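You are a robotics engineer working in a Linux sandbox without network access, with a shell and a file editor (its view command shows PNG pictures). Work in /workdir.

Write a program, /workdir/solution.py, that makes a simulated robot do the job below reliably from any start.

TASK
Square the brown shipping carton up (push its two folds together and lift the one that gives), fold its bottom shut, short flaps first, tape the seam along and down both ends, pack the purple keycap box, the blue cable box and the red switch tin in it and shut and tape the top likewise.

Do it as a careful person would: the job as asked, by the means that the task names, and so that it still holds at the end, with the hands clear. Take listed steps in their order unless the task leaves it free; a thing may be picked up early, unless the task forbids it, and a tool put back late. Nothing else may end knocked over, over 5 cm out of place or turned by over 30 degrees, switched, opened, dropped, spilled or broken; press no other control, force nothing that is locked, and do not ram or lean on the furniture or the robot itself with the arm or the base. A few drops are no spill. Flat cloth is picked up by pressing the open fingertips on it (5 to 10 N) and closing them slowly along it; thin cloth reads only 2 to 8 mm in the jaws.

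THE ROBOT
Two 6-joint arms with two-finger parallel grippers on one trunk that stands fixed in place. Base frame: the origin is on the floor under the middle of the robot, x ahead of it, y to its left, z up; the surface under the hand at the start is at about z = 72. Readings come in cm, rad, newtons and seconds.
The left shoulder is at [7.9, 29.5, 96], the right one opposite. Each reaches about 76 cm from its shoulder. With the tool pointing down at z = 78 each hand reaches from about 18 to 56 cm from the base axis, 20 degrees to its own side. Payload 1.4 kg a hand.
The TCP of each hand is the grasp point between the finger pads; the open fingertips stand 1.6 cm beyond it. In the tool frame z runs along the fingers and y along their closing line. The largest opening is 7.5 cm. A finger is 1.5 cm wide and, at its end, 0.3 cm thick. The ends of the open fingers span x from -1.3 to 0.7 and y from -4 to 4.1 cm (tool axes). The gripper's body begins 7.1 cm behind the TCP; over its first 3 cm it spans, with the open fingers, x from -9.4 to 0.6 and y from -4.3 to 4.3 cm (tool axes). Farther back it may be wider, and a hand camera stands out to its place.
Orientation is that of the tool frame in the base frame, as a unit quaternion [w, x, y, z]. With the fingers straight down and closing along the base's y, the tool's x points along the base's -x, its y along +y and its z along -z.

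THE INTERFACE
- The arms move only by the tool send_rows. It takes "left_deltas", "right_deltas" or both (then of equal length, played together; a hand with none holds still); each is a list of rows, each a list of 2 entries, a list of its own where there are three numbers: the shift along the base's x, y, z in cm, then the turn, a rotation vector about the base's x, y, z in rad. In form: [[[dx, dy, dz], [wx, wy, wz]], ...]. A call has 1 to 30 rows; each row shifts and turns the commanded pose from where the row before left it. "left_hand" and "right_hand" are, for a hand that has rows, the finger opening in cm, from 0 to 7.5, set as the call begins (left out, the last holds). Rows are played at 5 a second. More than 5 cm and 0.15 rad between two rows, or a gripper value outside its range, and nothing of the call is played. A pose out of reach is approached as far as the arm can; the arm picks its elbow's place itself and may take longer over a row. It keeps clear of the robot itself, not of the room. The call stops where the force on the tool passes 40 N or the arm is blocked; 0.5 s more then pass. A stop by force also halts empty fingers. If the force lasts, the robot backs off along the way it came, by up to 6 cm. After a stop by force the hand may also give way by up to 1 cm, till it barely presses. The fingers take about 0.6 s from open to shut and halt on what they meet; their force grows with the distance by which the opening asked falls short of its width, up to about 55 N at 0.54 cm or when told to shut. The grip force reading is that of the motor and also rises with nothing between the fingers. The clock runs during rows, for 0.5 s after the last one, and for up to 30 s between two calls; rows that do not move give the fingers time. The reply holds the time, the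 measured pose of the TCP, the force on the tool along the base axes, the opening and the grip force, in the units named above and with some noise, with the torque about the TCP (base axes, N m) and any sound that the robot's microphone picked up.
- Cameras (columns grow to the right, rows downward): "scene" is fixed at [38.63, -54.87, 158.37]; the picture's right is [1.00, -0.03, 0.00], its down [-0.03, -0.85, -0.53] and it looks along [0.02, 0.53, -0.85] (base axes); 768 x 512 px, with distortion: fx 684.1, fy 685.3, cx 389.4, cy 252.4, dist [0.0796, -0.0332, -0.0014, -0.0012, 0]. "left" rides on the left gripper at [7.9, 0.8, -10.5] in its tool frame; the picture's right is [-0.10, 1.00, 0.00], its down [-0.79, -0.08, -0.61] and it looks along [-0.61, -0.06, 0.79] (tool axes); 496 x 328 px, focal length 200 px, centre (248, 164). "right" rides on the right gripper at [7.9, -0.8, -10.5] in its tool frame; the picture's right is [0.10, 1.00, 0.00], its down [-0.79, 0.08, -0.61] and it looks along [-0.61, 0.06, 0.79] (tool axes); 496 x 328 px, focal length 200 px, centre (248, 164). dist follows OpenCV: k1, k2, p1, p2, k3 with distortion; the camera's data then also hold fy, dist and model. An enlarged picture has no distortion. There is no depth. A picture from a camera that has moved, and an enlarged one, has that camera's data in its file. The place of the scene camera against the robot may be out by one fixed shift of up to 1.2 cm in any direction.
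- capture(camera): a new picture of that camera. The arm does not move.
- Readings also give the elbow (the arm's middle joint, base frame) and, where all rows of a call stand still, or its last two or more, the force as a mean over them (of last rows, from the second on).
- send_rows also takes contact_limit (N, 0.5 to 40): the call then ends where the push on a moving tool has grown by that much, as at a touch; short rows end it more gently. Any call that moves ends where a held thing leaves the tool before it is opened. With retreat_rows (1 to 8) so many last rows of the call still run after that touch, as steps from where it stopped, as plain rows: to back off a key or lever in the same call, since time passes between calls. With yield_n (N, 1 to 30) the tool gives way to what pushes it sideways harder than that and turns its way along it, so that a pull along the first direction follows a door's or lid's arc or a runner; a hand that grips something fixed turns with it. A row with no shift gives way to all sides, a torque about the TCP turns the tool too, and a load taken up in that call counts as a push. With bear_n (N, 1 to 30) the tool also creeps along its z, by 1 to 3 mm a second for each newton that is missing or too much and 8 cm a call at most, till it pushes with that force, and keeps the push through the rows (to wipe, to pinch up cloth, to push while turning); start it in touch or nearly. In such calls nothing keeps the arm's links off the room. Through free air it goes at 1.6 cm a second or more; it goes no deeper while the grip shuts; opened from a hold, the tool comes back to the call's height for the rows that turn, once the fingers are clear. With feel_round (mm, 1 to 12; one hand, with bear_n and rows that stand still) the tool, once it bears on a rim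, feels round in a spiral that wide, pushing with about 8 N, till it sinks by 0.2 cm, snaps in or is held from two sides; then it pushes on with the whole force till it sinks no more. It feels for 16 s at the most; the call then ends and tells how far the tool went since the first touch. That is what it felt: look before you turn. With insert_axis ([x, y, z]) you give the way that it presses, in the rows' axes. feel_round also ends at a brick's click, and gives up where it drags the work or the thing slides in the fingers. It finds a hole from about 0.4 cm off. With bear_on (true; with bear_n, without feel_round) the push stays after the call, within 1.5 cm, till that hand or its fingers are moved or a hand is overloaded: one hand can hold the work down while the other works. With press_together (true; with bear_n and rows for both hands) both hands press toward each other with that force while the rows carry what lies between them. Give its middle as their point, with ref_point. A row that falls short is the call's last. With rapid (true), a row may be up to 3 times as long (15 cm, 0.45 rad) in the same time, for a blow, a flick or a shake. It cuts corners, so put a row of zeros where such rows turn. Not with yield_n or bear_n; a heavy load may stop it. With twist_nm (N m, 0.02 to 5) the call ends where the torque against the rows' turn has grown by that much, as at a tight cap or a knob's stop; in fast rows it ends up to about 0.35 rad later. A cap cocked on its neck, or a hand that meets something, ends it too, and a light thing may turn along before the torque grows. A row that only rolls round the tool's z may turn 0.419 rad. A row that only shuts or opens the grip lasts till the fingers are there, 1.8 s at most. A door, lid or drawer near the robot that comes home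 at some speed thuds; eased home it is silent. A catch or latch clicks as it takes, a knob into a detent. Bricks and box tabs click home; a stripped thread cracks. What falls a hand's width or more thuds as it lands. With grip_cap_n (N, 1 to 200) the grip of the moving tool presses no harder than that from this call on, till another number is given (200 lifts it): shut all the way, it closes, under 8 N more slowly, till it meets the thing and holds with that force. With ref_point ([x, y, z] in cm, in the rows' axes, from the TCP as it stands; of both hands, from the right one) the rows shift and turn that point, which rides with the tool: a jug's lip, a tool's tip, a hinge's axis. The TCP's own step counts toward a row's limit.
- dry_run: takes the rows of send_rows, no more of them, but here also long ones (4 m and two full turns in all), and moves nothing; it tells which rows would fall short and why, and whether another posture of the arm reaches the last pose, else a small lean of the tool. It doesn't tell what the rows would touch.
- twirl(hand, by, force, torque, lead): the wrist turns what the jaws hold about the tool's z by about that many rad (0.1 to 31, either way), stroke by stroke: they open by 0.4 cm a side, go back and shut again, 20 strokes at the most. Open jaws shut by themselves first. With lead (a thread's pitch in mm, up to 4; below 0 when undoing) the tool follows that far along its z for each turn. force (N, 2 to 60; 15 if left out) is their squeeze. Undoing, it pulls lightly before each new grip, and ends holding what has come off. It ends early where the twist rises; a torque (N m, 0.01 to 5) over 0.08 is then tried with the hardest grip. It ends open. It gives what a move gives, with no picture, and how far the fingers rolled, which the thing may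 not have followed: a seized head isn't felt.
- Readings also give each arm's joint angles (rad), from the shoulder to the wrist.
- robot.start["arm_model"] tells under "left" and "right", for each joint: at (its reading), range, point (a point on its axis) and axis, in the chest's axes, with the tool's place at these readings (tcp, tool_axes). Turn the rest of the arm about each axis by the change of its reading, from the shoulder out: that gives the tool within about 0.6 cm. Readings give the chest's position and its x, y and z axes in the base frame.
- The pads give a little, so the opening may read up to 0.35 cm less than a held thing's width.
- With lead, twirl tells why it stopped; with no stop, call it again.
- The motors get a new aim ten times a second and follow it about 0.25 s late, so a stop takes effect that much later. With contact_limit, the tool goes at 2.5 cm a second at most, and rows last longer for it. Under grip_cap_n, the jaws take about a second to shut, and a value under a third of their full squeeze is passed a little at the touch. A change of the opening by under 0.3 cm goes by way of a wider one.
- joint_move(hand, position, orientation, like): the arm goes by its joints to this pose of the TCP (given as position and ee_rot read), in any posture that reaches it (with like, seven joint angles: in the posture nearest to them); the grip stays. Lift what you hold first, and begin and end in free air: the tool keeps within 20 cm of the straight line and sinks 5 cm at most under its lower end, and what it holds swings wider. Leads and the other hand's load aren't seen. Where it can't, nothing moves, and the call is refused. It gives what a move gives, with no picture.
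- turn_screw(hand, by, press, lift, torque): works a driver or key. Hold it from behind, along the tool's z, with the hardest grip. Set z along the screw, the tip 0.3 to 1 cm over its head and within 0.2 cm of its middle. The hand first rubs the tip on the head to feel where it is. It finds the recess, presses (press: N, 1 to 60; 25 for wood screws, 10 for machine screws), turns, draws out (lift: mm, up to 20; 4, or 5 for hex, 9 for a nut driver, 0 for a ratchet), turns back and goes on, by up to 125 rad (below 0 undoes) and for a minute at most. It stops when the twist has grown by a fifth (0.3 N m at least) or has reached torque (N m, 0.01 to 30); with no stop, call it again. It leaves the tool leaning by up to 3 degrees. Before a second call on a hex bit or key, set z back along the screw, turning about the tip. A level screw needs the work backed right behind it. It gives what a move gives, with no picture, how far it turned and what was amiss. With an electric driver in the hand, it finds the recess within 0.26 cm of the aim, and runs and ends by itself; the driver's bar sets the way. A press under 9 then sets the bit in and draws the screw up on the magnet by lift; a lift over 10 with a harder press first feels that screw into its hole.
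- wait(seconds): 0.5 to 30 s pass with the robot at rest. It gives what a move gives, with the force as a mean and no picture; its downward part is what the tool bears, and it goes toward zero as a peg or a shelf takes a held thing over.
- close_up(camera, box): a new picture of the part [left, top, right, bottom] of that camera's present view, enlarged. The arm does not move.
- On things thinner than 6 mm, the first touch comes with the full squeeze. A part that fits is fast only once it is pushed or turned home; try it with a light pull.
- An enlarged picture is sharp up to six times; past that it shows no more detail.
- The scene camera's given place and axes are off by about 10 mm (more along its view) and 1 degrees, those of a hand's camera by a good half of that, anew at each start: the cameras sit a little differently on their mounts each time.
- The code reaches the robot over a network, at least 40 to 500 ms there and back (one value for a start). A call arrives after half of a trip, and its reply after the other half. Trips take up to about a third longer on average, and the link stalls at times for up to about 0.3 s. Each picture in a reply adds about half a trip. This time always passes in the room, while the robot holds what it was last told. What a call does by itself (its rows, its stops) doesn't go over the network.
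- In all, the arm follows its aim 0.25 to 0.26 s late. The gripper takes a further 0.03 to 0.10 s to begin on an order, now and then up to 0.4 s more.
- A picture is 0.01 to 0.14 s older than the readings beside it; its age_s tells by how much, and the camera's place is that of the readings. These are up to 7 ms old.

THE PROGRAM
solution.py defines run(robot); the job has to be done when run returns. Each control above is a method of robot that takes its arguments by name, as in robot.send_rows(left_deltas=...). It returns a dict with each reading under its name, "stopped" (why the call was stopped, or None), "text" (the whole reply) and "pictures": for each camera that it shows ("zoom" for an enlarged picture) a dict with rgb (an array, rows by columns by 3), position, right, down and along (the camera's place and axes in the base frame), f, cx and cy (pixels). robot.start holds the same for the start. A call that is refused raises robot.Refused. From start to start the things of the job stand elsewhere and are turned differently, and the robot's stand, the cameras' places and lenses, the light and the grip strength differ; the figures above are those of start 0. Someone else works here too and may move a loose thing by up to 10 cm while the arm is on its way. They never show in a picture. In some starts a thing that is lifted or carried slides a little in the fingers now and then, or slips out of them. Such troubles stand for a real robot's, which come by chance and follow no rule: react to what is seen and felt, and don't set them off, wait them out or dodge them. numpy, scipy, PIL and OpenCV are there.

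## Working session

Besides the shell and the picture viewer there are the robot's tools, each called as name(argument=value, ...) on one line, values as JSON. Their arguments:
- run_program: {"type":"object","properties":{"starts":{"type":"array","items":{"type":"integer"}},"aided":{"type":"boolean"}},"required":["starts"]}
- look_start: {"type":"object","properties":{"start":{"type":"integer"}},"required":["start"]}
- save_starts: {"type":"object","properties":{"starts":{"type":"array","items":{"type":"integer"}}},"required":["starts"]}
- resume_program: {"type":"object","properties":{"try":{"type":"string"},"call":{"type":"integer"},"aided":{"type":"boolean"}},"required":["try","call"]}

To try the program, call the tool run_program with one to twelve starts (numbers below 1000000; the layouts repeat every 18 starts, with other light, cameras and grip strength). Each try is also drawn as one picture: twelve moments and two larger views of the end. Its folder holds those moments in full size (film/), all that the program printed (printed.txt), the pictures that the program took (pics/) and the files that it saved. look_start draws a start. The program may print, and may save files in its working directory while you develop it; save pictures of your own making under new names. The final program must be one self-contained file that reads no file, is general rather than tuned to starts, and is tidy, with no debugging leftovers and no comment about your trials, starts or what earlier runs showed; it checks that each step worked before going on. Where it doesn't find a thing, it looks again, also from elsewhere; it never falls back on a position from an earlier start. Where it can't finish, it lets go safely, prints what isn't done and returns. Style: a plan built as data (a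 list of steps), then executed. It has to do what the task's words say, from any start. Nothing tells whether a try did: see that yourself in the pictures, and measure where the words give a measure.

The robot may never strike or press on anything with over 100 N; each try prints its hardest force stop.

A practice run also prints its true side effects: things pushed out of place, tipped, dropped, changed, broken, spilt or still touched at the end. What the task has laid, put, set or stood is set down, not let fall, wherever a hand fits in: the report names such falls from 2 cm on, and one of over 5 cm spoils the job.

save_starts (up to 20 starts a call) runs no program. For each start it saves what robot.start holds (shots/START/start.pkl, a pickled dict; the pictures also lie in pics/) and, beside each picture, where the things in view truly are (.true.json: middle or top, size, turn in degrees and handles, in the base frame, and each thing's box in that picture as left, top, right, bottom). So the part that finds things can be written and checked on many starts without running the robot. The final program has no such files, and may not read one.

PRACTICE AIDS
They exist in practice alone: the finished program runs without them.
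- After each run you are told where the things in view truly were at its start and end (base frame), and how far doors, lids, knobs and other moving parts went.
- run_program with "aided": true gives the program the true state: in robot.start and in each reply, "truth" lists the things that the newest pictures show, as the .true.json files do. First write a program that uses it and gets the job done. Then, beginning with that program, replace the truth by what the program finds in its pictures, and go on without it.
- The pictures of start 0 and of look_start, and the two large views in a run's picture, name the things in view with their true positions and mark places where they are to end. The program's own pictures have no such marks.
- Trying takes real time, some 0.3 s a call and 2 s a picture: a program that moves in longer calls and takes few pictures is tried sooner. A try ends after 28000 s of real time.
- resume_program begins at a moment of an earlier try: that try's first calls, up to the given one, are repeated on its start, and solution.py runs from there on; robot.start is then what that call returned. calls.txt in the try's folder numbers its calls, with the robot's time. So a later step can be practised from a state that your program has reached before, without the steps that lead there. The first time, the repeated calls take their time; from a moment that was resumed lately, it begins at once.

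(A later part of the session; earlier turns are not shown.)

```bash
cd /workdir/src; cat c_things.py e_job.py f_see.py
```

```text
# ---------------------------------------------------------------- the things' shapes

RIGHT_END, FAR_SIDE, LEFT_END, NEAR_SIDE = range(4)
CARD, FLAP = .35, 7.6                               # thickness of the card, length of a flap


@dataclass
class Carton:
    """The carton. Its axes are across (away from the robot), along (to the left) and up.

    It is 'lying' on a long wall with its upper flaps toward the robot, 'standing' on its lower flaps,
    or 'upright' on its taped bottom. Flaps are numbered as the walls are, and shut at 90 degrees.
    """
    x: float
    y: float
    turn: float
    stance: str = 'lying'
    corner: float = 178.
    flaps: np.ndarray = field(default_factory=lambda: np.zeros(4))
    lean: np.ndarray = field(default_factory=lambda: np.zeros(3))   # lift, and tilts about x and y

    @property
    def place(self):
        return vec(self.x, self.y, self.turn)

    @property
    def axes(self):
        return rz(self.turn)

    @property
    def centre(self):
        """The middle of the walls. While it lies, x and y are those of the wall on the board."""
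        if self.stance == 'lying':
            return self.at(0, 7.5 * cos(self.corner), CARD + 7.5 * sin(self.corner))
        return self.at(0, 0, -4.8)

    def at(self, across, along, up):
        """A point, with its height from the upper rim, or from the board while the carton lies."""
        rim = {'lying': 0, 'standing': 9.6 + FLAP, 'upright': 9.85}[self.stance]
        return vec(self.x, self.y, BOARD + rim + self.lean[0]) + self.axes @ (across, along, up)

    def off(self, place):
        """How far it is from a place, a turn counting by what it moves the ends."""
        return norm(self.place[:2] - place[:2]) + abs(self.turn - place[2]) / 6

    def local(self, point):
        return (point - self.at(0, 0, 0)) @ self.axes

    def wall(self, i):
        """In the carton's axes: middle, axes (along, inward, up), half length and half height of a wall."""
        d, e = vec(sin(self.corner), cos(self.corner), 0) * 7.5, Y * 10.5
        a, b = [-d - e, d - e, d + e, e - d, -d - e][i:i + 2]
        t = unit(b - a)
        axes = np.column_stack([t, (-t[1], t[0], 0), Z])
        return ((a + b) / 2 - axes[:, 1] * CARD / 2, axes, *((10.5, 4.8) if i % 2 else (7.5, 4.4)))

    def hinge(self, i):
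        """An upper flap's hinge: its middle, the axis that folds it in, and the inward direction."""
        middle, axes, _, height = self.wall(i)
        return self.centre + self.axes @ middle + Z * height, -self.axes @ axes[:, 0], self.axes @ axes[:, 1]

    def boxes(self):
        R = spin((*self.lean[1:], 0)) @ self.axes @ ry(-90 * (self.stance == 'lying'))
        centre, panels = self.centre, []
        for i in range(4):
            middle, axes, length, height = self.wall(i)
            panels.append((middle, axes, (length, CARD / 2, height)))
            for side, angle in (1, self.flaps[i]), (-1, 90 * (self.stance == 'upright')):
                bent = axes @ rx(-side * angle)
                panels.append((middle + side * (Z * height + bent[:, 2] * FLAP / 2), bent,
                               (length - (.1 if i % 2 else .3), CARD / 2, FLAP / 2)))
        return [(centre + R @ m, R @ axes, half) for m, axes, half in panels]


def disc(centre, radius, height):
    """An upright cylinder as six crossed boxes."""
    return [(centre, rz(a), (radius * .975, radius * .26, height / 2)) for a in range(0, 180, 30)]


@dataclass
class Item:
    """A thing to pack: its name, colour and size, where it goes along the carton, and where it was last seen."""
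    name: str
    tone: str
    size: tuple
    slot: float
    x: float = None
    y: float = None
    turn: float = 0.
    lean: np.ndarray = field(default_factory=lambda: np.zeros(3))

    @property
    def round(self):
        return self.size[0] == self.size[1]

    @property
    def centre(self):
        return vec(self.x, self.y, BOARD + self.lean[0] + self.size[2] / 2)

    def boxes(self):
        R = spin((*self.lean[1:], 0))
        if self.round:
            return [(c, R @ axes, half) for c, axes, half in disc(self.centre, self.size[0] / 2, self.size[2])]
        return [(self.centre, R @ rz(self.turn), vec(*self.size) / 2)]


@dataclass
class Gun:
    """The tape gun, lying on its side. Its origin is the roll's middle and its x points to the nose."""
    x: float
    y: float
    turn: float
    lean: np.ndarray = field(default_factory=lambda: np.zeros(3))
    name, tone = 'tape gun', 'red'
    ROLLER, GRIP = vec(10.1, -5.88, 0), vec(-8.25, -2.58, -.3)
    BALLS = np.array([(3 * cos(a), 3 * sin(a), 0, 3) for a in range(0, 360, 45)]
                     + [(x, -2.6, 0, 1.8) for x in (-7, -10, -13, -15, -17)]
                     + [(x, y, z, 1.3) for x, y in ((10.8, -5.9), (8.8, -3.8), (6.8, -2.8)) for z in (-1.7, 1.7)])

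    @property
    def centre(self):
        return vec(self.x, self.y, BOARD + 2.9 + self.lean[0])

    def boxes(self):
        """Its red parts: the hub's face and the handle."""
        R = rz(self.turn)
        return disc(self.centre + Z * 2.4, 3.8, .1) + [(self.centre + R @ (-12.1, -2.58, 0), R, (6.5, 1.1, 1.5))]

    def bulk(self):
        R = rz(self.turn)
        return [(self.centre + R @ m, R, half) for m, half in (
            ((0, 0, 0), (5.5, 5.5, 2.9)), ((-12.1, -2.58, 0), (6.5, 1.1, 1.5)), ((8.8, -4.2, 0), (3.3, 3, 2.9)))]


def board_rim(x, y, turn):
    """Points round the packing board's top."""
    corners = vec((-22, -38, 0), (22, -38, 0), (22, 38, 0), (-22, 38, 0), (-22, -38, 0))
    rim = [np.linspace(a, b, int(norm(b - a) / 2), endpoint=False) for a, b in zip(corners, corners[1:])]
    return np.vstack(rim) @ rz(turn).T + (x, y, BOARD)


# ---------------------------------------------------------------- the job

SHELF = vec(38, 28, BOARD)          # round here the things to pack wait, clear of the work on the carton
FOLD_AT = 44, -10, 2                # x, y and turn of the carton for folding its flaps
PACK_AT = 38.5, -1, -4              # the same for packing
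TAPING_HOLD = ry(-20) @ rz(180) @ DOWN      # the hand in the axes of the gun while it tapes


class Job:
    """What is known of the things, and the steps that work on them."""

    def __init__(self, robot):
        self.body = Body(robot)
        self.eyes = Eyes(self.body)
        self.left, self.right = self.body.arms
        self.board = self.carton = self.gun = self.gun_home = self.bare = None
        self.items = {item.name: item for item in (Item('purple keycap box', 'purple', (11.5, 5.2, 3.), -6.),
                                                   Item('blue cable box', 'blue', (9., 5., 3.6), 6.),
                                                   Item('red switch tin', 'red', (5.2, 5.2, 4.2), 0.))}

    # ---- getting about

    def obstacles(self, floor=BOARD + 6):
        """The carton, all that lies on the table, and whatever stands behind the board."""
        boxes = [(vec(60, 0, floor - 50), np.eye(3), (100, 200, 50))]
        if self.board is not None:
            axes = rz(self.board[2])
            behind = vec(*self.board[:2], BOARD) + axes @ (X * 25 + ry(25) @ (10, 0, 15))
            boxes += [(behind, axes @ ry(25), (10, 24, 15))] + self.carton.boxes()
        return stack(boxes)

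    def go(self, arm, goal, gap=None):
        self.body.travel(arm, goal, self.obstacles(), gap)

    def stand_back(self):
        for arm in sorted(self.body.arms, key=lambda arm: -arm.pose[0][2]):
            self.go(arm, arm.away)

    # ---- calibration

    def viewpoints(self, arm, target, count):
        """Postures that see the target with the wrist in as many different positions as can be."""
        rng, boxes, options = np.random.default_rng(1), self.obstacles(BOARD + 11), []
        for _ in range(4000):
            q = rng.uniform((-1.2, -.2, .7, -.2, -1.2, -1.9), (1.2, 1, 2.3, 1.4, 1.2, 1.9))
            R = arm.place(q)[1]
            pose = target - R @ (Eyes.SIGHT * rng.uniform(27, 36) + Eyes.LENS), R
            if (R @ Eyes.SIGHT)[2] < -.45 and arm.margin(pose) > .12 and len(options) < 150:
                q = arm.joints(pose)
                if self.body.room(arm, q, boxes) > 2:
                    options.append(q)
        chosen, information = [], np.eye(15)

        def gain(q):
            J, R = arm.jacobian(q), arm.place(q)[1]
            rows = np.block([[J[:3] * 1.75, np.eye(3), R, np.zeros((3, 3))], [J[3:], np.zeros((3, 6)), R]])
            return rows.T @ rows * 25
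        for _ in range(min(count, len(options))):
            chosen.append(max(options, key=lambda q: np.linalg.slogdet(information + gain(q))[1]))
            information = information + gain(chosen[-1])
        return sorted(chosen, key=lambda q: q[5])

    def calibrate(self):
        """Find board and flat carton, and from many views of them the errors of joints and cameras."""
        body, eyes = self.body, self.eyes
        rest = {arm: arm.read for arm in body.arms}
        self.stand_back()
        pictures, middle = [eyes.scene()], vec(42, -15, BOARD)
        eyes.learn_grey(pictures, middle)
        card = plan_view(pictures, 'card', middle, 60, BOARD + 1)
        score, x, y, turn = match(card, middle, rectangle(24.8, 36, 3), range(-60, 120, 3))
        if score < .5:
            raise Trouble('no flat carton in sight')
        plan = np.maximum(plan_view(pictures, 'board', middle, 60, BOARD), card)
        board = match(plan, middle, rectangle(44, 76, 5), range(-12, 13, 2))[1:]

        def model(x):
            self.carton = Carton(*(x[:2] + rz(x[2])[:2, 1] * 7.5), x[2])
            self.board, eyes.scene_error = x[3:6], x[6:12] + np.r_[eyes.overview.given[1][2] * x[12], 0, 0, 0]
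            for arm, errors in zip(body.arms, x[13:].reshape(2, 15)):
                arm.zero, arm.mount = np.radians(errors[:6]), errors[9:]
                arm.shift = errors[6:9] + Z * x[12] + arm.chain(rest[arm])[2][0] - arm.chain(rest[arm] + arm.zero)[2][0]
            return self.carton.boxes(), board_rim(*self.board), [eyes.true_pose(picture) for picture in fitted]
        guess = np.r_[x, y, turn, board, np.zeros(37)]
        arm_spread = [.6, .6, .8, 4, 1.7, .7] + [.4] * 3 + [.4, .4, .6, .5, .5, .5]
        spread = np.diag([2, 2, 3, 2.5, 3, 3, .9, .9, 1.3, .8, .8, .8, .3] + arm_spread * 2)
        fitted = pictures
        state = fit_edges(model, guess, spread, fitted)
        model(state.x)
        views = []
        for arm in body.arms:
            lags = [arm.friction]
            for q in self.viewpoints(arm, self.carton.centre, 8):
                self.body.travel(arm, arm.place(q), self.obstacles(BOARD + 9), 7.5)
                lags.append((arm.inverse(*arm.command) - arm.read) * arm.slip)
                views.append(eyes.hand(arm))
            arm.friction = np.clip(np.mean(lags, axis=0), .003, .03)
            self.go(arm, arm.away)
        eyes.learn_grey(views, vec(*self.board[:2], BOARD))
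        for picture in views:
            fitted = [picture]
            fit = fit_edges(model, state.x, state.spread * 1.15, fitted, spans=(36, 8), pitch=1.5)
            if fit.share > .6:
                state, pictures = fit, pictures + [picture]
        fitted = pictures
        fit = fit_edges(model, guess, spread, fitted, spans=(8, 6), start=state.x)
        model(fit.x)
        DEBUG_CAL(self, fit, pictures)
        if fit.share < .6 or min(sum(p.camera == arm.name for p in pictures) for arm in body.arms) < 4:
            raise Trouble('the cameras do not agree on where the carton lies')
        for arm in body.arms:
            arm.want = arm.place(arm.q)
        for picture in pictures:
            picture.pose = eyes.true_pose(picture)
        self.bare = cv2.medianBlur(plan_view(pictures, 'bare', SHELF, 30, BOARD - .5), 5)

    # ---- finding things

    def pictures(self, point, width):
        """Pictures of the cameras that have a point in view."""
        def shows(arm):
            p, R = arm.pose
            way = (point - p) @ R - Eyes.LENS
            return norm(way) < 50 and unit(way) @ Eyes.SIGHT > .6
        return [self.eyes.scene(point, width)] + [self.eyes.hand(arm) for arm in self.body.arms if shows(arm)]

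    def inside_board(self, points):
        return ((22, 38) - np.abs((np.atleast_2d(points)[:, :2] - self.board[:2]) @ rz(self.board[2])[:2, :2])).min(1)

    def ground(self, place):
        """The height from the board's top at which a thing rests."""
        return float(np.interp(self.inside_board(place)[0], (-4, -.3, 0), (-.9, -.1, 0)))

    def spot(self, thing, pictures, middle, reach):
        """Look for an item or the gun round a place in these pictures; tells whether it is there."""
        plan = plan_view(pictures, thing.tone, middle, reach, BOARD + (4.5 if thing is self.gun else 2.5))
        if thing is self.gun:
            places = [match(plan, middle, gun_shape, range(0, 360, 6))[1:]]
        else:
            places = [place for place in blobs(plan, middle, thing.size[0] * thing.size[1])
                      if box_gap(np.array([[*place[:2], BOARD + 3, 0]]), stack(self.gun.bulk())) > 2]
        if thing.x is not None:
            places.insert(0, (thing.x, thing.y, thing.turn))

        def shape(x):
            return replace(thing, x=x[0], y=x[1], turn=x[2], lean=x[3:]).boxes()
        fits = [self.eyes.locate(shape, np.r_[place, self.ground(place), 0, 0], (1, 1, 7, .07, 1, 1), pictures,
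                                 tone=thing.tone, spans=(28, 7), pitch=.5) for place in places]
        best = max(fits, key=lambda fit: fit.share * min(fit.count, 40), default=None)
        DEBUG_SPOT(thing, best)
        if best is None or best.share < .6 or best.count < 20:
            return False
        (thing.x, thing.y, thing.turn), thing.lean = best.x[:3], best.x[3:]
        return True

    def peer(self, arm, point):
        """A hand's picture of a point from high up, on the arm's own side of it."""
        out = point - arm.base
        R = rz(bearing(out)) @ ry(-np.clip((norm(out[:2]) - 45) * 1.2, -10, 30)) @ DOWN
        self.go(arm, (point - R @ (Eyes.SIGHT * 34 + Eyes.LENS), R), 7.5)
        return self.eyes.hand(arm)

    def find(self, thing):
        """Locate an item or the gun: where it was last seen, else all over the board. Gives how far it had moved."""
        known = thing.x is not None
        last = thing.centre if known else vec(*self.board[:2], BOARD) + Y * (-28 if thing is self.gun else 28)
        if not (known and self.spot(thing, self.pictures(last, 60), last, 24)):
            arm = self.right if thing is self.gun else self.left
            for point in last, last + X * 8, last - X * 8, last - Y * arm.sign * 20, last - Y * arm.sign * 35:
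                if self.spot(thing, [self.peer(arm, point), self.eyes.scene()], point, 32):
                    break
            else:
                raise Trouble(f'the {thing.name} is not to be seen')
        return norm(thing.centre - last)

    def survey(self):
        """Find the gun and the things to pack."""
        self.gun = Gun(None, None, 0)
        self.find(self.gun)
        self.go(self.right, self.right.away)
        middle = vec(*self.board[:2], BOARD) + Y * 30
        pictures = [self.eyes.scene(middle, 80), self.peer(self.left, middle)]
        for item in self.items.values():
            if not self.spot(item, pictures, middle, 32):
                self.find(item)

    def silhouette_search(self, picture):
        """The place and turn, far round the last known ones, at which the carton best covers the brown in a picture."""
        carton = self.carton
        brown = cv2.resize((picture.tones['card'] - .5) * picture.free, None, fx=.2, fy=.2, interpolation=cv2.INTER_AREA)
        signs = np.mgrid[-1:2:2, -1:2:2, -1:2:2].reshape(3, -1).T
        origin = vec(carton.x, carton.y, 0)
        corners = np.vstack([centre + (signs * half) @ axes.T for centre, axes, half in carton.boxes()]) - origin

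        def cover(change):
            mask = np.zeros_like(brown)
            pixels = picture.project(corners @ rz(change[2]).T + origin + (*change[:2], 0)) / 5
            cv2.fillConvexPoly(mask, cv2.convexHull(np.rint(pixels).astype('int32')), 1)
            return (mask * brown).sum()
        return max(np.mgrid[-14:15:2, -14:15:2, -36:37:12].reshape(3, -1).T, key=cover) + (carton.x, carton.y, carton.turn)

    def see_carton(self, flaps=0., corner=1.5):
        """Locate the carton, with so much doubt about the angles of flaps and corner. Gives how far it had moved."""
        carton, before = self.carton, self.carton.centre

        def shaped(x):
            return replace(carton, x=x[0], y=x[1], turn=x[2], corner=x[3], flaps=x[4:8], lean=x[8:])
        for attempt in range(3):
            if attempt == 2:
                self.stand_back()
            pictures = self.pictures(before, 90 if attempt else 62)
            place = self.silhouette_search(pictures[0]) if attempt else carton.place
            loose = (8 if attempt else 2) * (carton.stance != 'lying') + .5
            fit = self.eyes.locate(lambda x: shaped(x).boxes(), np.r_[place, carton.corner, carton.flaps, 0, 0, 0],
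                                   np.r_[1.2, 1.2, 5, corner, np.broadcast_to(flaps, 4) + loose, .15, .3, .3], pictures)
            DEBUG_CARTON(shaped(fit.x), fit, pictures)
            if fit.share > (.7, .67, .6)[attempt] and fit.count > 30:
                self.carton = shaped(fit.x)
                return self.carton.off(carton.place)
        raise Trouble('the carton is not as it should be')

    def approach(self, look, hovers, gap):
        """Bring the hands to hovers() and look again, until the thing has stayed where it was."""
        for _ in range(4):
            goals = hovers()
            for arm in sorted(goals, key=lambda arm: -self.body.apart(arm, arm.joints(goals[arm]))):
                if self.body.apart(arm, arm.joints(goals[arm])) < 0:
                    self.go(self.body.other(arm), self.body.other(arm).away)
                self.go(arm, goals[arm], gap[arm] if isinstance(gap, dict) else gap)
            if look() < 1.5:
                return
        raise Trouble('the thing does not stay where it is')
```

```bash
cd /workdir/src; cat g_items.py h_gun.py i_square.py j_flaps.py
```

```text
    # ---- picking and placing the things to pack

    def surroundings(self, item):
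        """What a hand must not touch while it handles an item."""
        others = [box for other in self.items.values() if other is not item for box in other.boxes()]
        return stack([*zip(*self.obstacles(BOARD - 1.5)), *others, *self.gun.bulk()])

    def fits(self, arm, pose, boxes, gap, spare=0):
        """Whether the hand can be at a pose, and come to it from above."""
        return all(arm.margin(at) > .02 + spare / 8 and self.body.room(arm, arm.joints(at), boxes, gap) > .4 + spare / 2
                   for at in (pose, (pose[0] + Z * 3, pose[1])))

    @staticmethod
    def holding(item, grasp):
        """The hand's pose for a grasp: its turn, its leans along and across the item, its offset and its depth."""
        turn, along, across, offset, depth = grasp
        axes = rz(item.turn * (not item.round) + turn)
        return tip(item.centre + axes @ (-offset, 0, item.size[2] / 2 - depth), axes @ rx(across) @ ry(along) @ DOWN)[:2]

    def packing_grasps(self, item):
        """Shallow grasps near one end with the camera raised, with which the hand fits into the carton."""
        return [(turn, 4, 0, max(item.size[0] / 2 - 2.6, 0), 1.7) for turn in range(0, 360, 30 if item.round else 180)]

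    def any_grasps(self, item):
        return sorted(((turn, along, across, 0, 2.2) for turn in range(0, 360, 30 if item.round else 180)
                       for along in range(-40, 31, 10) for across in (0, -8, 8, -16, 16, -24, 24, -32, 32)),
                      key=lambda grasp: abs(grasp[1]) + 6 * abs(grasp[2]))

    def usable(self, item, grasps, spare=0):
        boxes = self.surroundings(item)
        return (grasp for grasp in grasps if self.fits(self.left, self.holding(item, grasp), boxes, 7.5, spare))

    def pick(self, item, grasps):
        """Take an item with the left hand and lift it a little. Gives the grasp that was used."""
        arm, body = self.left, self.body

        def hovers():
            nonlocal grasp
            grasp = next(self.usable(item, grasps, .5), None) or next(self.usable(item, grasps), None)
            if grasp is None:
                raise Trouble(f'no way to take the {item.name}')
            p, R = self.holding(item, grasp)
            return {arm: (p - R[:, 2] * 7, R)}
        grasp = None
        self.approach(lambda: self.find(item), hovers, 7.5)
        p, R = self.holding(item, grasp)
        body.move({arm: (p - R[:, 2] * 3, R)}, step=1.5)
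        body.settle(arm)
        body.move({arm: (p, R)}, step=1)
        body.grip(arm, 0)
        self.check_grip(arm, item.size[1], item.name)
        ball = item.size[2] / 2
        spots = np.mgrid[-1:2, -1:2:2, 0:1].reshape(3, -1).T * (vec(*item.size) / 2 - ball) @ rz(item.turn).T + item.centre
        arm.load = 1., (item.centre - p) @ R, np.c_[(spots - p) @ R, np.full(6, ball)]
        body.move({arm: (p - R[:, 2] * 6, R)}, step=1.5)
        self.check_grip(arm, item.size[1], item.name)
        return grasp

    def check_grip(self, arm, width, name, give=.7):
        if not -give < arm.gap - width < 1.2:
            raise Trouble(f'the {name} is not in the hand')

    def shelf_places(self, item):
        """Level, bare places clear of the work where an item can wait and be taken for packing, nearest first."""
        others = stack([box for other in self.items.values() if other is not item for box in other.boxes()])
        options = sorted(np.mgrid[26:53:2, 20:42:1.5, 0:360:90].reshape(3, -1).T,
                         key=lambda place: norm(place[:2] - (item.x, item.y)) / 3 - abs(place[0] - SHELF[0]))
        for x, y, turn in options:
            points = np.mgrid[-1:1.1:.25, -1:1.1:.5, 0:1].reshape(3, -1).T * item.size / 2 @ rz(turn).T + (x, y, BOARD)
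            inside = self.inside_board(points)
            cells = np.rint(((points - (x, y, 0)) * 1.3 + (x, y, 0) - SHELF)[:, :2] * 3).astype(int) + len(self.bare) // 2
            level, on_board = inside.max() < -1, np.median(inside) > 1.8
            cluttered = (self.bare[tuple(cells.T)] < 0) & (inside < -2)
            if (level or on_board) and points[:, 1].min() > 19 and cluttered.mean() < .05 \
                    and box_gap(np.c_[points + Z, np.zeros(len(points))], others) > 3.5:
                yield dict(x=x, y=y, turn=turn, lean=vec(-.9 * level, 0, 0))

    def ready(self, item, spare=0):
        """Whether an item lies clear of the work and can be taken for packing."""
        edge = min(centre[1] - np.abs(axes[1]) @ half for centre, axes, half in item.boxes())
        return edge > 17 and any(self.usable(item, self.packing_grasps(item), spare))

    def set_aside(self, name):
        """Move an item to where it is out of the way and can be taken for packing, unless it lies so."""
        item, arm, body = self.items[name], self.left, self.body
        if self.ready(item):
            return
        turn, along, across, offset, depth = self.pick(item, self.any_grasps(item))
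        boxes, before, load = self.surroundings(item), dict(vars(item)), arm.load
        arm.load = None
        for place in self.shelf_places(replace(item)):
            vars(item).update(place)
            p, R = self.holding(item, (turn + place['turn'] * item.round, along, across / 2, offset, depth))
            if self.fits(arm, (p, R), boxes, 7.5) and arm.margin((p, R)) > .1 and self.ready(item, 1):
                break
        else:
            vars(item).update(before)
            p, R = self.holding(item, (turn, along, across, offset, depth))
        arm.load = load
        body.travel(arm, (p + Z * 6, R), self.obstacles(BOARD + 3.5))
        self.check_grip(arm, item.size[1], item.name)
        body.move({arm: [(p + Z * 1.5, R), (p + Z * .7, R), (p, R, -Z * 2)]}, step=1.5)
        arm.load = None
        body.grip(arm, 7.5)
        body.move({arm: (p - R[:, 2] * 8, R)})
        self.find(item)
        if not self.ready(item):
            raise Trouble(f'the {name} could not be set aside')

    # ---- the tape gun

    def gun_grasp(self, gun, hold):
        return gun.centre + rz(gun.turn) @ Gun.GRIP, rz(gun.turn) @ hold

    def grasp_gun(self, hold):
        """Shut the right hand on the gun's handle, with this orientation in the gun's axes."""
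        arm, body = self.right, self.body

        def hovers():
            p, R = self.gun_grasp(self.gun, hold)
            return {arm: (p + Z * 8, R)}
        self.approach(lambda: self.find(self.gun), hovers, 6)
        p, R = self.gun_grasp(self.gun, hold)
        body.move({arm: (p + Z * 4, R)}, step=2)
        body.move({arm: (p, R)}, step=1.2)
        body.settle(arm)
        body.grip(arm, 0)
        self.check_grip(arm, 2.1, Gun.name)

    def slide_gun(self, target):
        """Slide and turn the lying gun to another place."""
        arm, body = self.right, self.body

        def way(hold):
            a, b = (vec(gun.x, gun.y, gun.turn) for gun in (self.gun, target))
            return [self.gun_grasp(Gun(*place), hold) for place in np.linspace(a, b, 8)]
        hold = max((ry(lean) @ DOWN for lean in (0, -10, -20)), key=lambda hold: min(.15, *map(arm.margin, way(hold))))
        self.grasp_gun(hold)
        poses = way(hold)
        body.move({arm: [(p + Z * .5, R, Z * 2) for p, R in poses] + poses[-1:]})
        self.gun = replace(target)
        body.grip(arm, 6)
        body.move({arm: arm.by(Z * 10)})
        if self.find(self.gun) > 3 or abs(wrap(self.gun.turn - target.turn)) > 12:
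            raise Trouble('the tape gun did not go where it should')

    def turn_gun(self):
        """Lay the gun aside, turned so that the hand can take it with the camera toward its nose."""
        home = self.gun_home = self.gun_home or replace(self.gun)
        options = [Gun(np.clip(home.x, 38, 48), home.y - 5, turn) for turn in range(45, 100, 5)]
        self.slide_gun(max(options, key=lambda gun: min(.2, self.right.margin(self.gun_grasp(gun, TAPING_HOLD)))))

    # ---- opening the carton

    def align_flat(self):
        """Turn the flat carton between two fingertips till one fold faces each arm."""
        body = self.body
        if abs(self.carton.turn) < 12:
            return

        def fingers(centre, turn, out, up, force):
            goals = {}
            for arm in body.arms:
                way = rz(turn)[:, 0] * arm.sign * np.sign(self.carton.turn)
                point = vec(*centre[:2], BOARD + up) + way * (12.9 + out)
                reach = point - arm.base
                R = rx(-15 * arm.sign) @ rz(bearing(reach)) @ ry(-np.clip((norm(reach[:2]) - 42) * 1.4, 0, 35)) @ DOWN
                goals[arm] = tip(point, R, -way * force)
            return goals
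        self.approach(self.see_carton, lambda: fingers(self.carton.centre, self.carton.turn, 2, 8, 0), 0)
        start, end = np.r_[self.carton.centre[:2], self.carton.turn], vec(max(self.board[0] - 3, 42), self.board[1], 3)
        body.move(fingers(start, start[2], 2, .4, 0), step=1.5)
        body.settle(*body.arms)
        stages = [fingers(place, place[2], 0, .4, 5) for place in np.linspace(start, end, 14)]
        stages += [fingers(end, end[2], 1.5, .5, 0), fingers(end, end[2], 1.5, 9, 0)]
        body.both(stages, step=1)
        self.carton = Carton(*(end[:2] + rz(end[2])[:2, 1] * 7.5), end[2])
        self.stand_back()
        self.see_carton()
        if abs(self.carton.turn) > 12:
            raise Trouble('the flat carton did not turn')

    def square(self):
        """Push the two folds together, lift the right one, and fold the tube past square so that it stays open."""
        body, left, right = self.body, self.left, self.right

        def stop(up, lean=LEAN, push=(0, 0, 0)):
            axes = self.carton.axes
            return tip(self.carton.at(0, 11.7, up), axes @ rx(-lean) @ DOWN, axes @ push)

        def pusher(out, up, push=(0, 0, 0)):
            axes = self.carton.axes
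            return tip(self.carton.at(0, -26 - out, up), axes @ DOWN, axes @ push)

        def lifter(angle, force):
            spoke = vec(0, -cos(angle), sin(angle))
            fold = vec(0, -10.6, .3) + spoke * 15.4
            R = carton.axes @ ry(-min(angle, 90) / 3) @ rx(-min(angle, 100) / 3.6) @ DOWN
            push = carton.axes @ unit(unit(fold - (0, 11.5, 0)) * .8 + spoke * .2) * -force
            return tip(carton.at(*fold) + R[:, 2] * min(2, 1 + angle / 40) - R[:, 1] * .6 + push * .08, R, push)

        def swing(*arc):
            body.both([{left: stop(low + .15, np.interp(angle, (15, 60, 105), (LEAN, 40, 52)), (0, -.8 * lifter(angle, force)[2][1], -1)),
                        right: lifter(angle, force)} for angle, force in arc], step=.7)
            say(arc[-1], norm(left.tip - right.tip), carton.local(left.tip), truth()[:40])
        self.approach(self.see_carton, lambda: {left: stop(8), right: pusher(1.5, 8)}, 0)
        carton = self.carton
        body.move({left: stop(1.8), right: pusher(1.5, 1.8)}, step=2)
        body.settle(left, right)
        body.move({left: stop(0, push=-Z * 3), right: pusher(1.5, 0, -Z * 3)}, step=1)
        low, floor = carton.local(left.tip)[2], carton.local(right.tip)[2]
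        say('touch', low, floor)
        body.move({left: stop(low + .15), right: [pusher(1.5, floor + .25), pusher(0, floor + .2, Y * 4)]}, step=.5)
        for force in 10, 14, 18, 23, 28:
            body.move({left: stop(low + .15, push=(0, -.8 * force, -1)),
                       right: pusher(-1.6, floor + (.3 if force == 10 else 1.2), Y * force)}, step=.5, hold=2)
            say(force, carton.local(left.tip), carton.local(right.tip), right.felt(right.tip), G['r'].get('right_wrist_force'), truth()[:40])
        swing((10, force - 3), (15, 16), (20, 13), (30, 10), (45, 7))
        if norm(left.tip - right.tip) > 35.2:
            swing((30, 7), (15, 7), (5, 7), (5, 0))
            raise Trouble('the folds did not give')
        swing((65, 5), (90, 3.5), (105, 3))
        body.move({left: left.by(vec(0, 12, 14))})
        body.move({right: [lifter(angle, 3) for angle in (112, 120, 127, 133)]}, step=.8)
        body.call('wait', seconds=15)
        say(truth())
        body.move({right: [lifter(angle, 0) for angle in (125, 115, 105, 97, 90, 82)]}, step=.8)
        body.move({right: right.by(vec(0, -2.5, 4))}, step=1)
        carton.corner = 92
        self.see_carton(corner=8)
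        if abs(self.carton.corner - 90) > 20:
            raise Trouble('the carton did not open')

    def stand(self):
        """Tip the tube up by a bottom flap and stand it on its top flaps."""
        body, arm = self.body, self.right

        def hook(pivot, axes, tilt, inward, out, lean=-48):
            return tip(pivot + axes @ ry(tilt) @ (inward - 24.8, 0, 15.5 + out), axes @ ry(lean) @ rz(90) @ DOWN)

        def lying(tilt, inward, out, lower=2):
            carton = self.carton
            pivot = carton.at(12.4, 15 * cos(carton.corner), 0) + carton.axes @ ry(42) @ Z * lower
            return hook(pivot, carton.axes, tilt, inward, out)

        def standing(tilt, inward, lift=0):
            axes = self.carton.axes
            return hook(vec(FOLD_AT[0], self.carton.y, BOARD + lift) - axes[:, 0] * 7.8, axes, tilt, inward, 0, -20)
        self.approach(self.see_carton, lambda: {arm: lying(0, -2.5, 5)}, 4)
        body.move({arm: [lying(0, -2.5, 5), lying(0, -2.5, -3), lying(0, 2.5, -3), lying(10, 3.2, -2), lying(20, 3.8, -1.4),
                         lying(30, 4.3, -.8), lying(42, 5, 0)]}, step=1.2)
        body.move({arm: lying(42, 5, 0, 0)}, {arm: 0}, step=.6, hold=3)
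        say('pinch', arm.gap, truth())
        body.move({arm: [arm.by(Z * 2), standing(70, 5, 2)]}, step=1.5)
        body.move({arm: standing(70, 5)}, step=.7)
        say('70', truth())
        body.grip(arm, 2.5)
        body.move({arm: [standing(tilt, 4) for tilt in (75, 80, 85, 90)]}, step=.8)
        body.move({arm: arm.by(vec(-1, 0, 7), ry(-10))})
        self.carton = Carton(FOLD_AT[0], self.carton.y, self.carton.turn, 'standing', 97)
        self.see_carton(corner=8)

    # ---- folding the upper flaps

    def panels(self, *without):
        """The board and the carton but for some of its upper flaps."""
        boxes = [box for k, box in enumerate(self.carton.boxes()) if (k - 1) / 3 not in without]
        return stack(boxes + [(vec(60, 0, BOARD - 50), np.eye(3), (100, 200, 50))])

    def ease(self, arm, goals, boxes, gap):
        """How well an arm keeps from its joints' ends and from boxes along a way."""
        margin = min(map(arm.margin, goals))
        if margin < -.15:
            return margin * 10
        return min(margin * 10, *(self.body.room(arm, arm.joints(goal), boxes, gap) for goal in goals))

    def on_flap(self, i, angle, reach, shift, R):
        """Fingertips on a flap at an angle (None: as it stands), so far from its hinge and shifted along that.

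        R is the hand's orientation on the upright flap.
        """
        middle, axis, _ = self.carton.hinge(i)
        fold = spin(axis * (self.carton.flaps[i] if angle is None else angle))
        return tip(middle + fold @ Z * reach + shift, fold @ R)

    def carry_by_ends(self, place):
        """Pinch both upright short flaps, and by them bring the carton to a place and true its corners."""
        body = self.body

        def pinches(carton, up):
            goals = {}
            for arm, i in (self.left, LEFT_END), (self.right, RIGHT_END):
                middle, axis, _ = carton.hinge(i)
                goals[arm] = tip(middle + Z * (4.5 + up), frame(Z, axis * arm.sign) @ ry(-25) @ DOWN)
            return goals
        self.approach(lambda: self.see_carton(corner=4), lambda: pinches(self.carton, 6), 5)
        start, end = self.carton, replace(self.carton, x=place[0], y=place[1], turn=place[2], corner=90)
        body.move(pinches(start, 4))
        body.settle(*body.arms)
        body.move(pinches(start, 0), step=1.5)
        body.move({}, dict.fromkeys(body.arms, 0), hold=4)
        say('ends', self.left.gap, self.right.gap, truth())
        for arm in body.arms:
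            self.check_grip(arm, CARD, 'short flap', .2)
        a, b = (vec(carton.x, carton.y, carton.turn, carton.corner) for carton in (start, end))
        stages = [pinches(replace(start, x=x, y=y, turn=turn, corner=corner), .8) for x, y, turn, corner in np.linspace(a, b, 6)]
        stages.append(pinches(end, 0))
        body.both(stages, step=1, turn=3)
        say('past', truth())
        body.move({}, dict.fromkeys(body.arms, 4), hold=3)
        body.move(pinches(end, 6))
        self.carton = end
        if self.see_carton(corner=4) > 3 or abs(self.carton.corner - 90) > 9:
            raise Trouble('the carton does not stand square in its place')

    def crease(self, i):
        """Pinch a short flap and bend it in, so that it stays leaning."""
        body = self.body

        def way(pitch, shift, stages):
            across = self.carton.hinge(i)[1] * (1 if i == LEFT_END else -1)
            return [self.on_flap(i, angle, reach, across * shift, frame(Z, across) @ ry(pitch) @ DOWN) for angle, reach in stages]
        above, pinch, bend = (None, 10), (None, 5), [(angle, 5) for angle in (13, 27, 40, 54)]
        back, off = [(40, 5), (27, 5)], (27, 11)
        self.stand_back()
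        boxes = self.panels(i)
        arm, *style = max(((arm, pitch, shift) for arm in body.arms for pitch in (0, -10, -20, -30, -38) for shift in (-2, 0, 2)),
                          key=lambda option: self.ease(option[0], way(*option[1:], [above, pinch, *bend, off]), boxes, 3.5))
        say('crease', arm.name, style, self.ease(arm, way(*style, [above, pinch, *bend, off]), boxes, 3.5))
        self.approach(lambda: self.see_carton(np.eye(4)[i] * 5), lambda: {arm: way(*style, [above])[0]}, 3.5)
        body.move({arm: way(*style, [above, pinch])}, step=1.5)
        body.grip(arm, 0)
        self.check_grip(arm, CARD, 'short flap', .2)
        body.move({arm: way(*style, bend)}, turn=4.5, hold=15)
        say(truth())
        body.move({arm: way(*style, back)})
        body.grip(arm, 3.5)
        body.move({arm: way(*style, [off])})
        self.carton.flaps[i] = 27

    def fold_ends(self):
        """Press both short flaps down at once, well past level so that they stay nearly shut."""
        body = self.body

        def fingers(angle, off=.7, reach=6, force=0):
            carton, goals = self.carton, {}
            for arm, i in (self.left, LEFT_END), (self.right, RIGHT_END):
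                middle, axis, inward = carton.hinge(i)
                fold = spin(axis * angle)
                R = carton.axes @ ry(-5) @ rx(-arm.sign * np.interp(angle, (0, 60), (32, 42))) @ rz(-90 * arm.sign) @ DOWN
                goals[arm] = tip(middle + fold @ (Z * reach - inward * (off + .3)), R, fold @ inward * force * ramp(angle, 10, 40))
            return goals

        def sweep(angles, force, step):
            body.both([fingers(angle, force=force) for angle in angles], step=step, hold=2)
        self.approach(lambda: self.see_carton((5, 0, 5, 0)), lambda: fingers(0, 3, 11), 7.5)
        body.move(fingers(0, 1.5))
        body.settle(*body.arms)
        for angles in (10, 20, 30, 40), (50, 60), (75, 90), (105, 118):
            sweep(angles, 5.5, .8)
            say(angles[-1], truth(), *[arm.felt(arm.tip) for arm in body.arms])
        body.call('wait', seconds=10)
        sweep((100, 80, 60), 0, 1.2)
        body.move({arm: arm.by(self.carton.axes @ (0, 8 * arm.sign, 7)) for arm in body.arms})
        self.carton.flaps[[LEFT_END, RIGHT_END]] = 72
        self.see_carton((10, 0, 10, 0))
        if self.carton.flaps[[LEFT_END, RIGHT_END]].min() < 50:
            raise Trouble('a short flap did not fold')

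    def side_pinch(self, i, angle, depth=3.2):
        """The left hand on the left end of a long flap."""
        along = self.carton.axes[:, 1]
        return self.on_flap(i, angle, 5, along * (10.2 - depth), frame(-Z * cos(79) - along * sin(79), -Z))

    def fold_side(self, i):
        """Pinch a long flap and fold it over the short ones, which the other hand holds down if need be."""
        body, left, right = self.body, self.left, self.right

        def presser(up, force=0):
            return tip(self.carton.at(-.5, 0, up), self.carton.axes @ ry(-30) @ DOWN, -Z * force)
        self.approach(lambda: self.see_carton(np.eye(4)[i] * 5), lambda: {left: self.side_pinch(i, None, -4)}, 3.5)
        body.move({left: self.side_pinch(i, None, -2)})
        body.settle(left)
        body.move({left: self.side_pinch(i, None)}, step=1.5)
        body.grip(left, 0)
        say('pinch', left.gap, truth())
        self.check_grip(left, CARD, 'long flap', .2)
        first = self.carton.flaps[[FAR_SIDE, NEAR_SIDE]].max() < 20
        if first:
            self.go(right, presser(12), 7.5)
            body.move({right: presser(4)})
            body.settle(right)
            body.move({right: presser(-.8, 2)}, step=1)
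            say('held', truth())
        body.move({left: [self.side_pinch(i, angle) for angle in (15, 30, 45)]}, turn=4.5)
        say(45, truth())
        if first:
            body.move({right: [right.by(self.carton.axes @ shift) for shift in ((-2, 0, 12), (0, -18, 12))]})
        body.move({left: [self.side_pinch(i, angle) for angle in (60, 78)]}, turn=4.5)
        self.carton.flaps[[LEFT_END, RIGHT_END, i]] = 86, 86, 43
        self.go(right, right.away)
        body.call('wait', seconds=20)
        say(78, truth())
        body.move({left: [self.side_pinch(i, angle) for angle in (60, 43)]})
        body.grip(left, 2.5)
        body.move({left: self.side_pinch(i, 43, -4)})
        self.see_carton(np.eye(4)[i] * 6)
        if self.carton.flaps[i] < 30:
            raise Trouble('a long flap did not fold')
```

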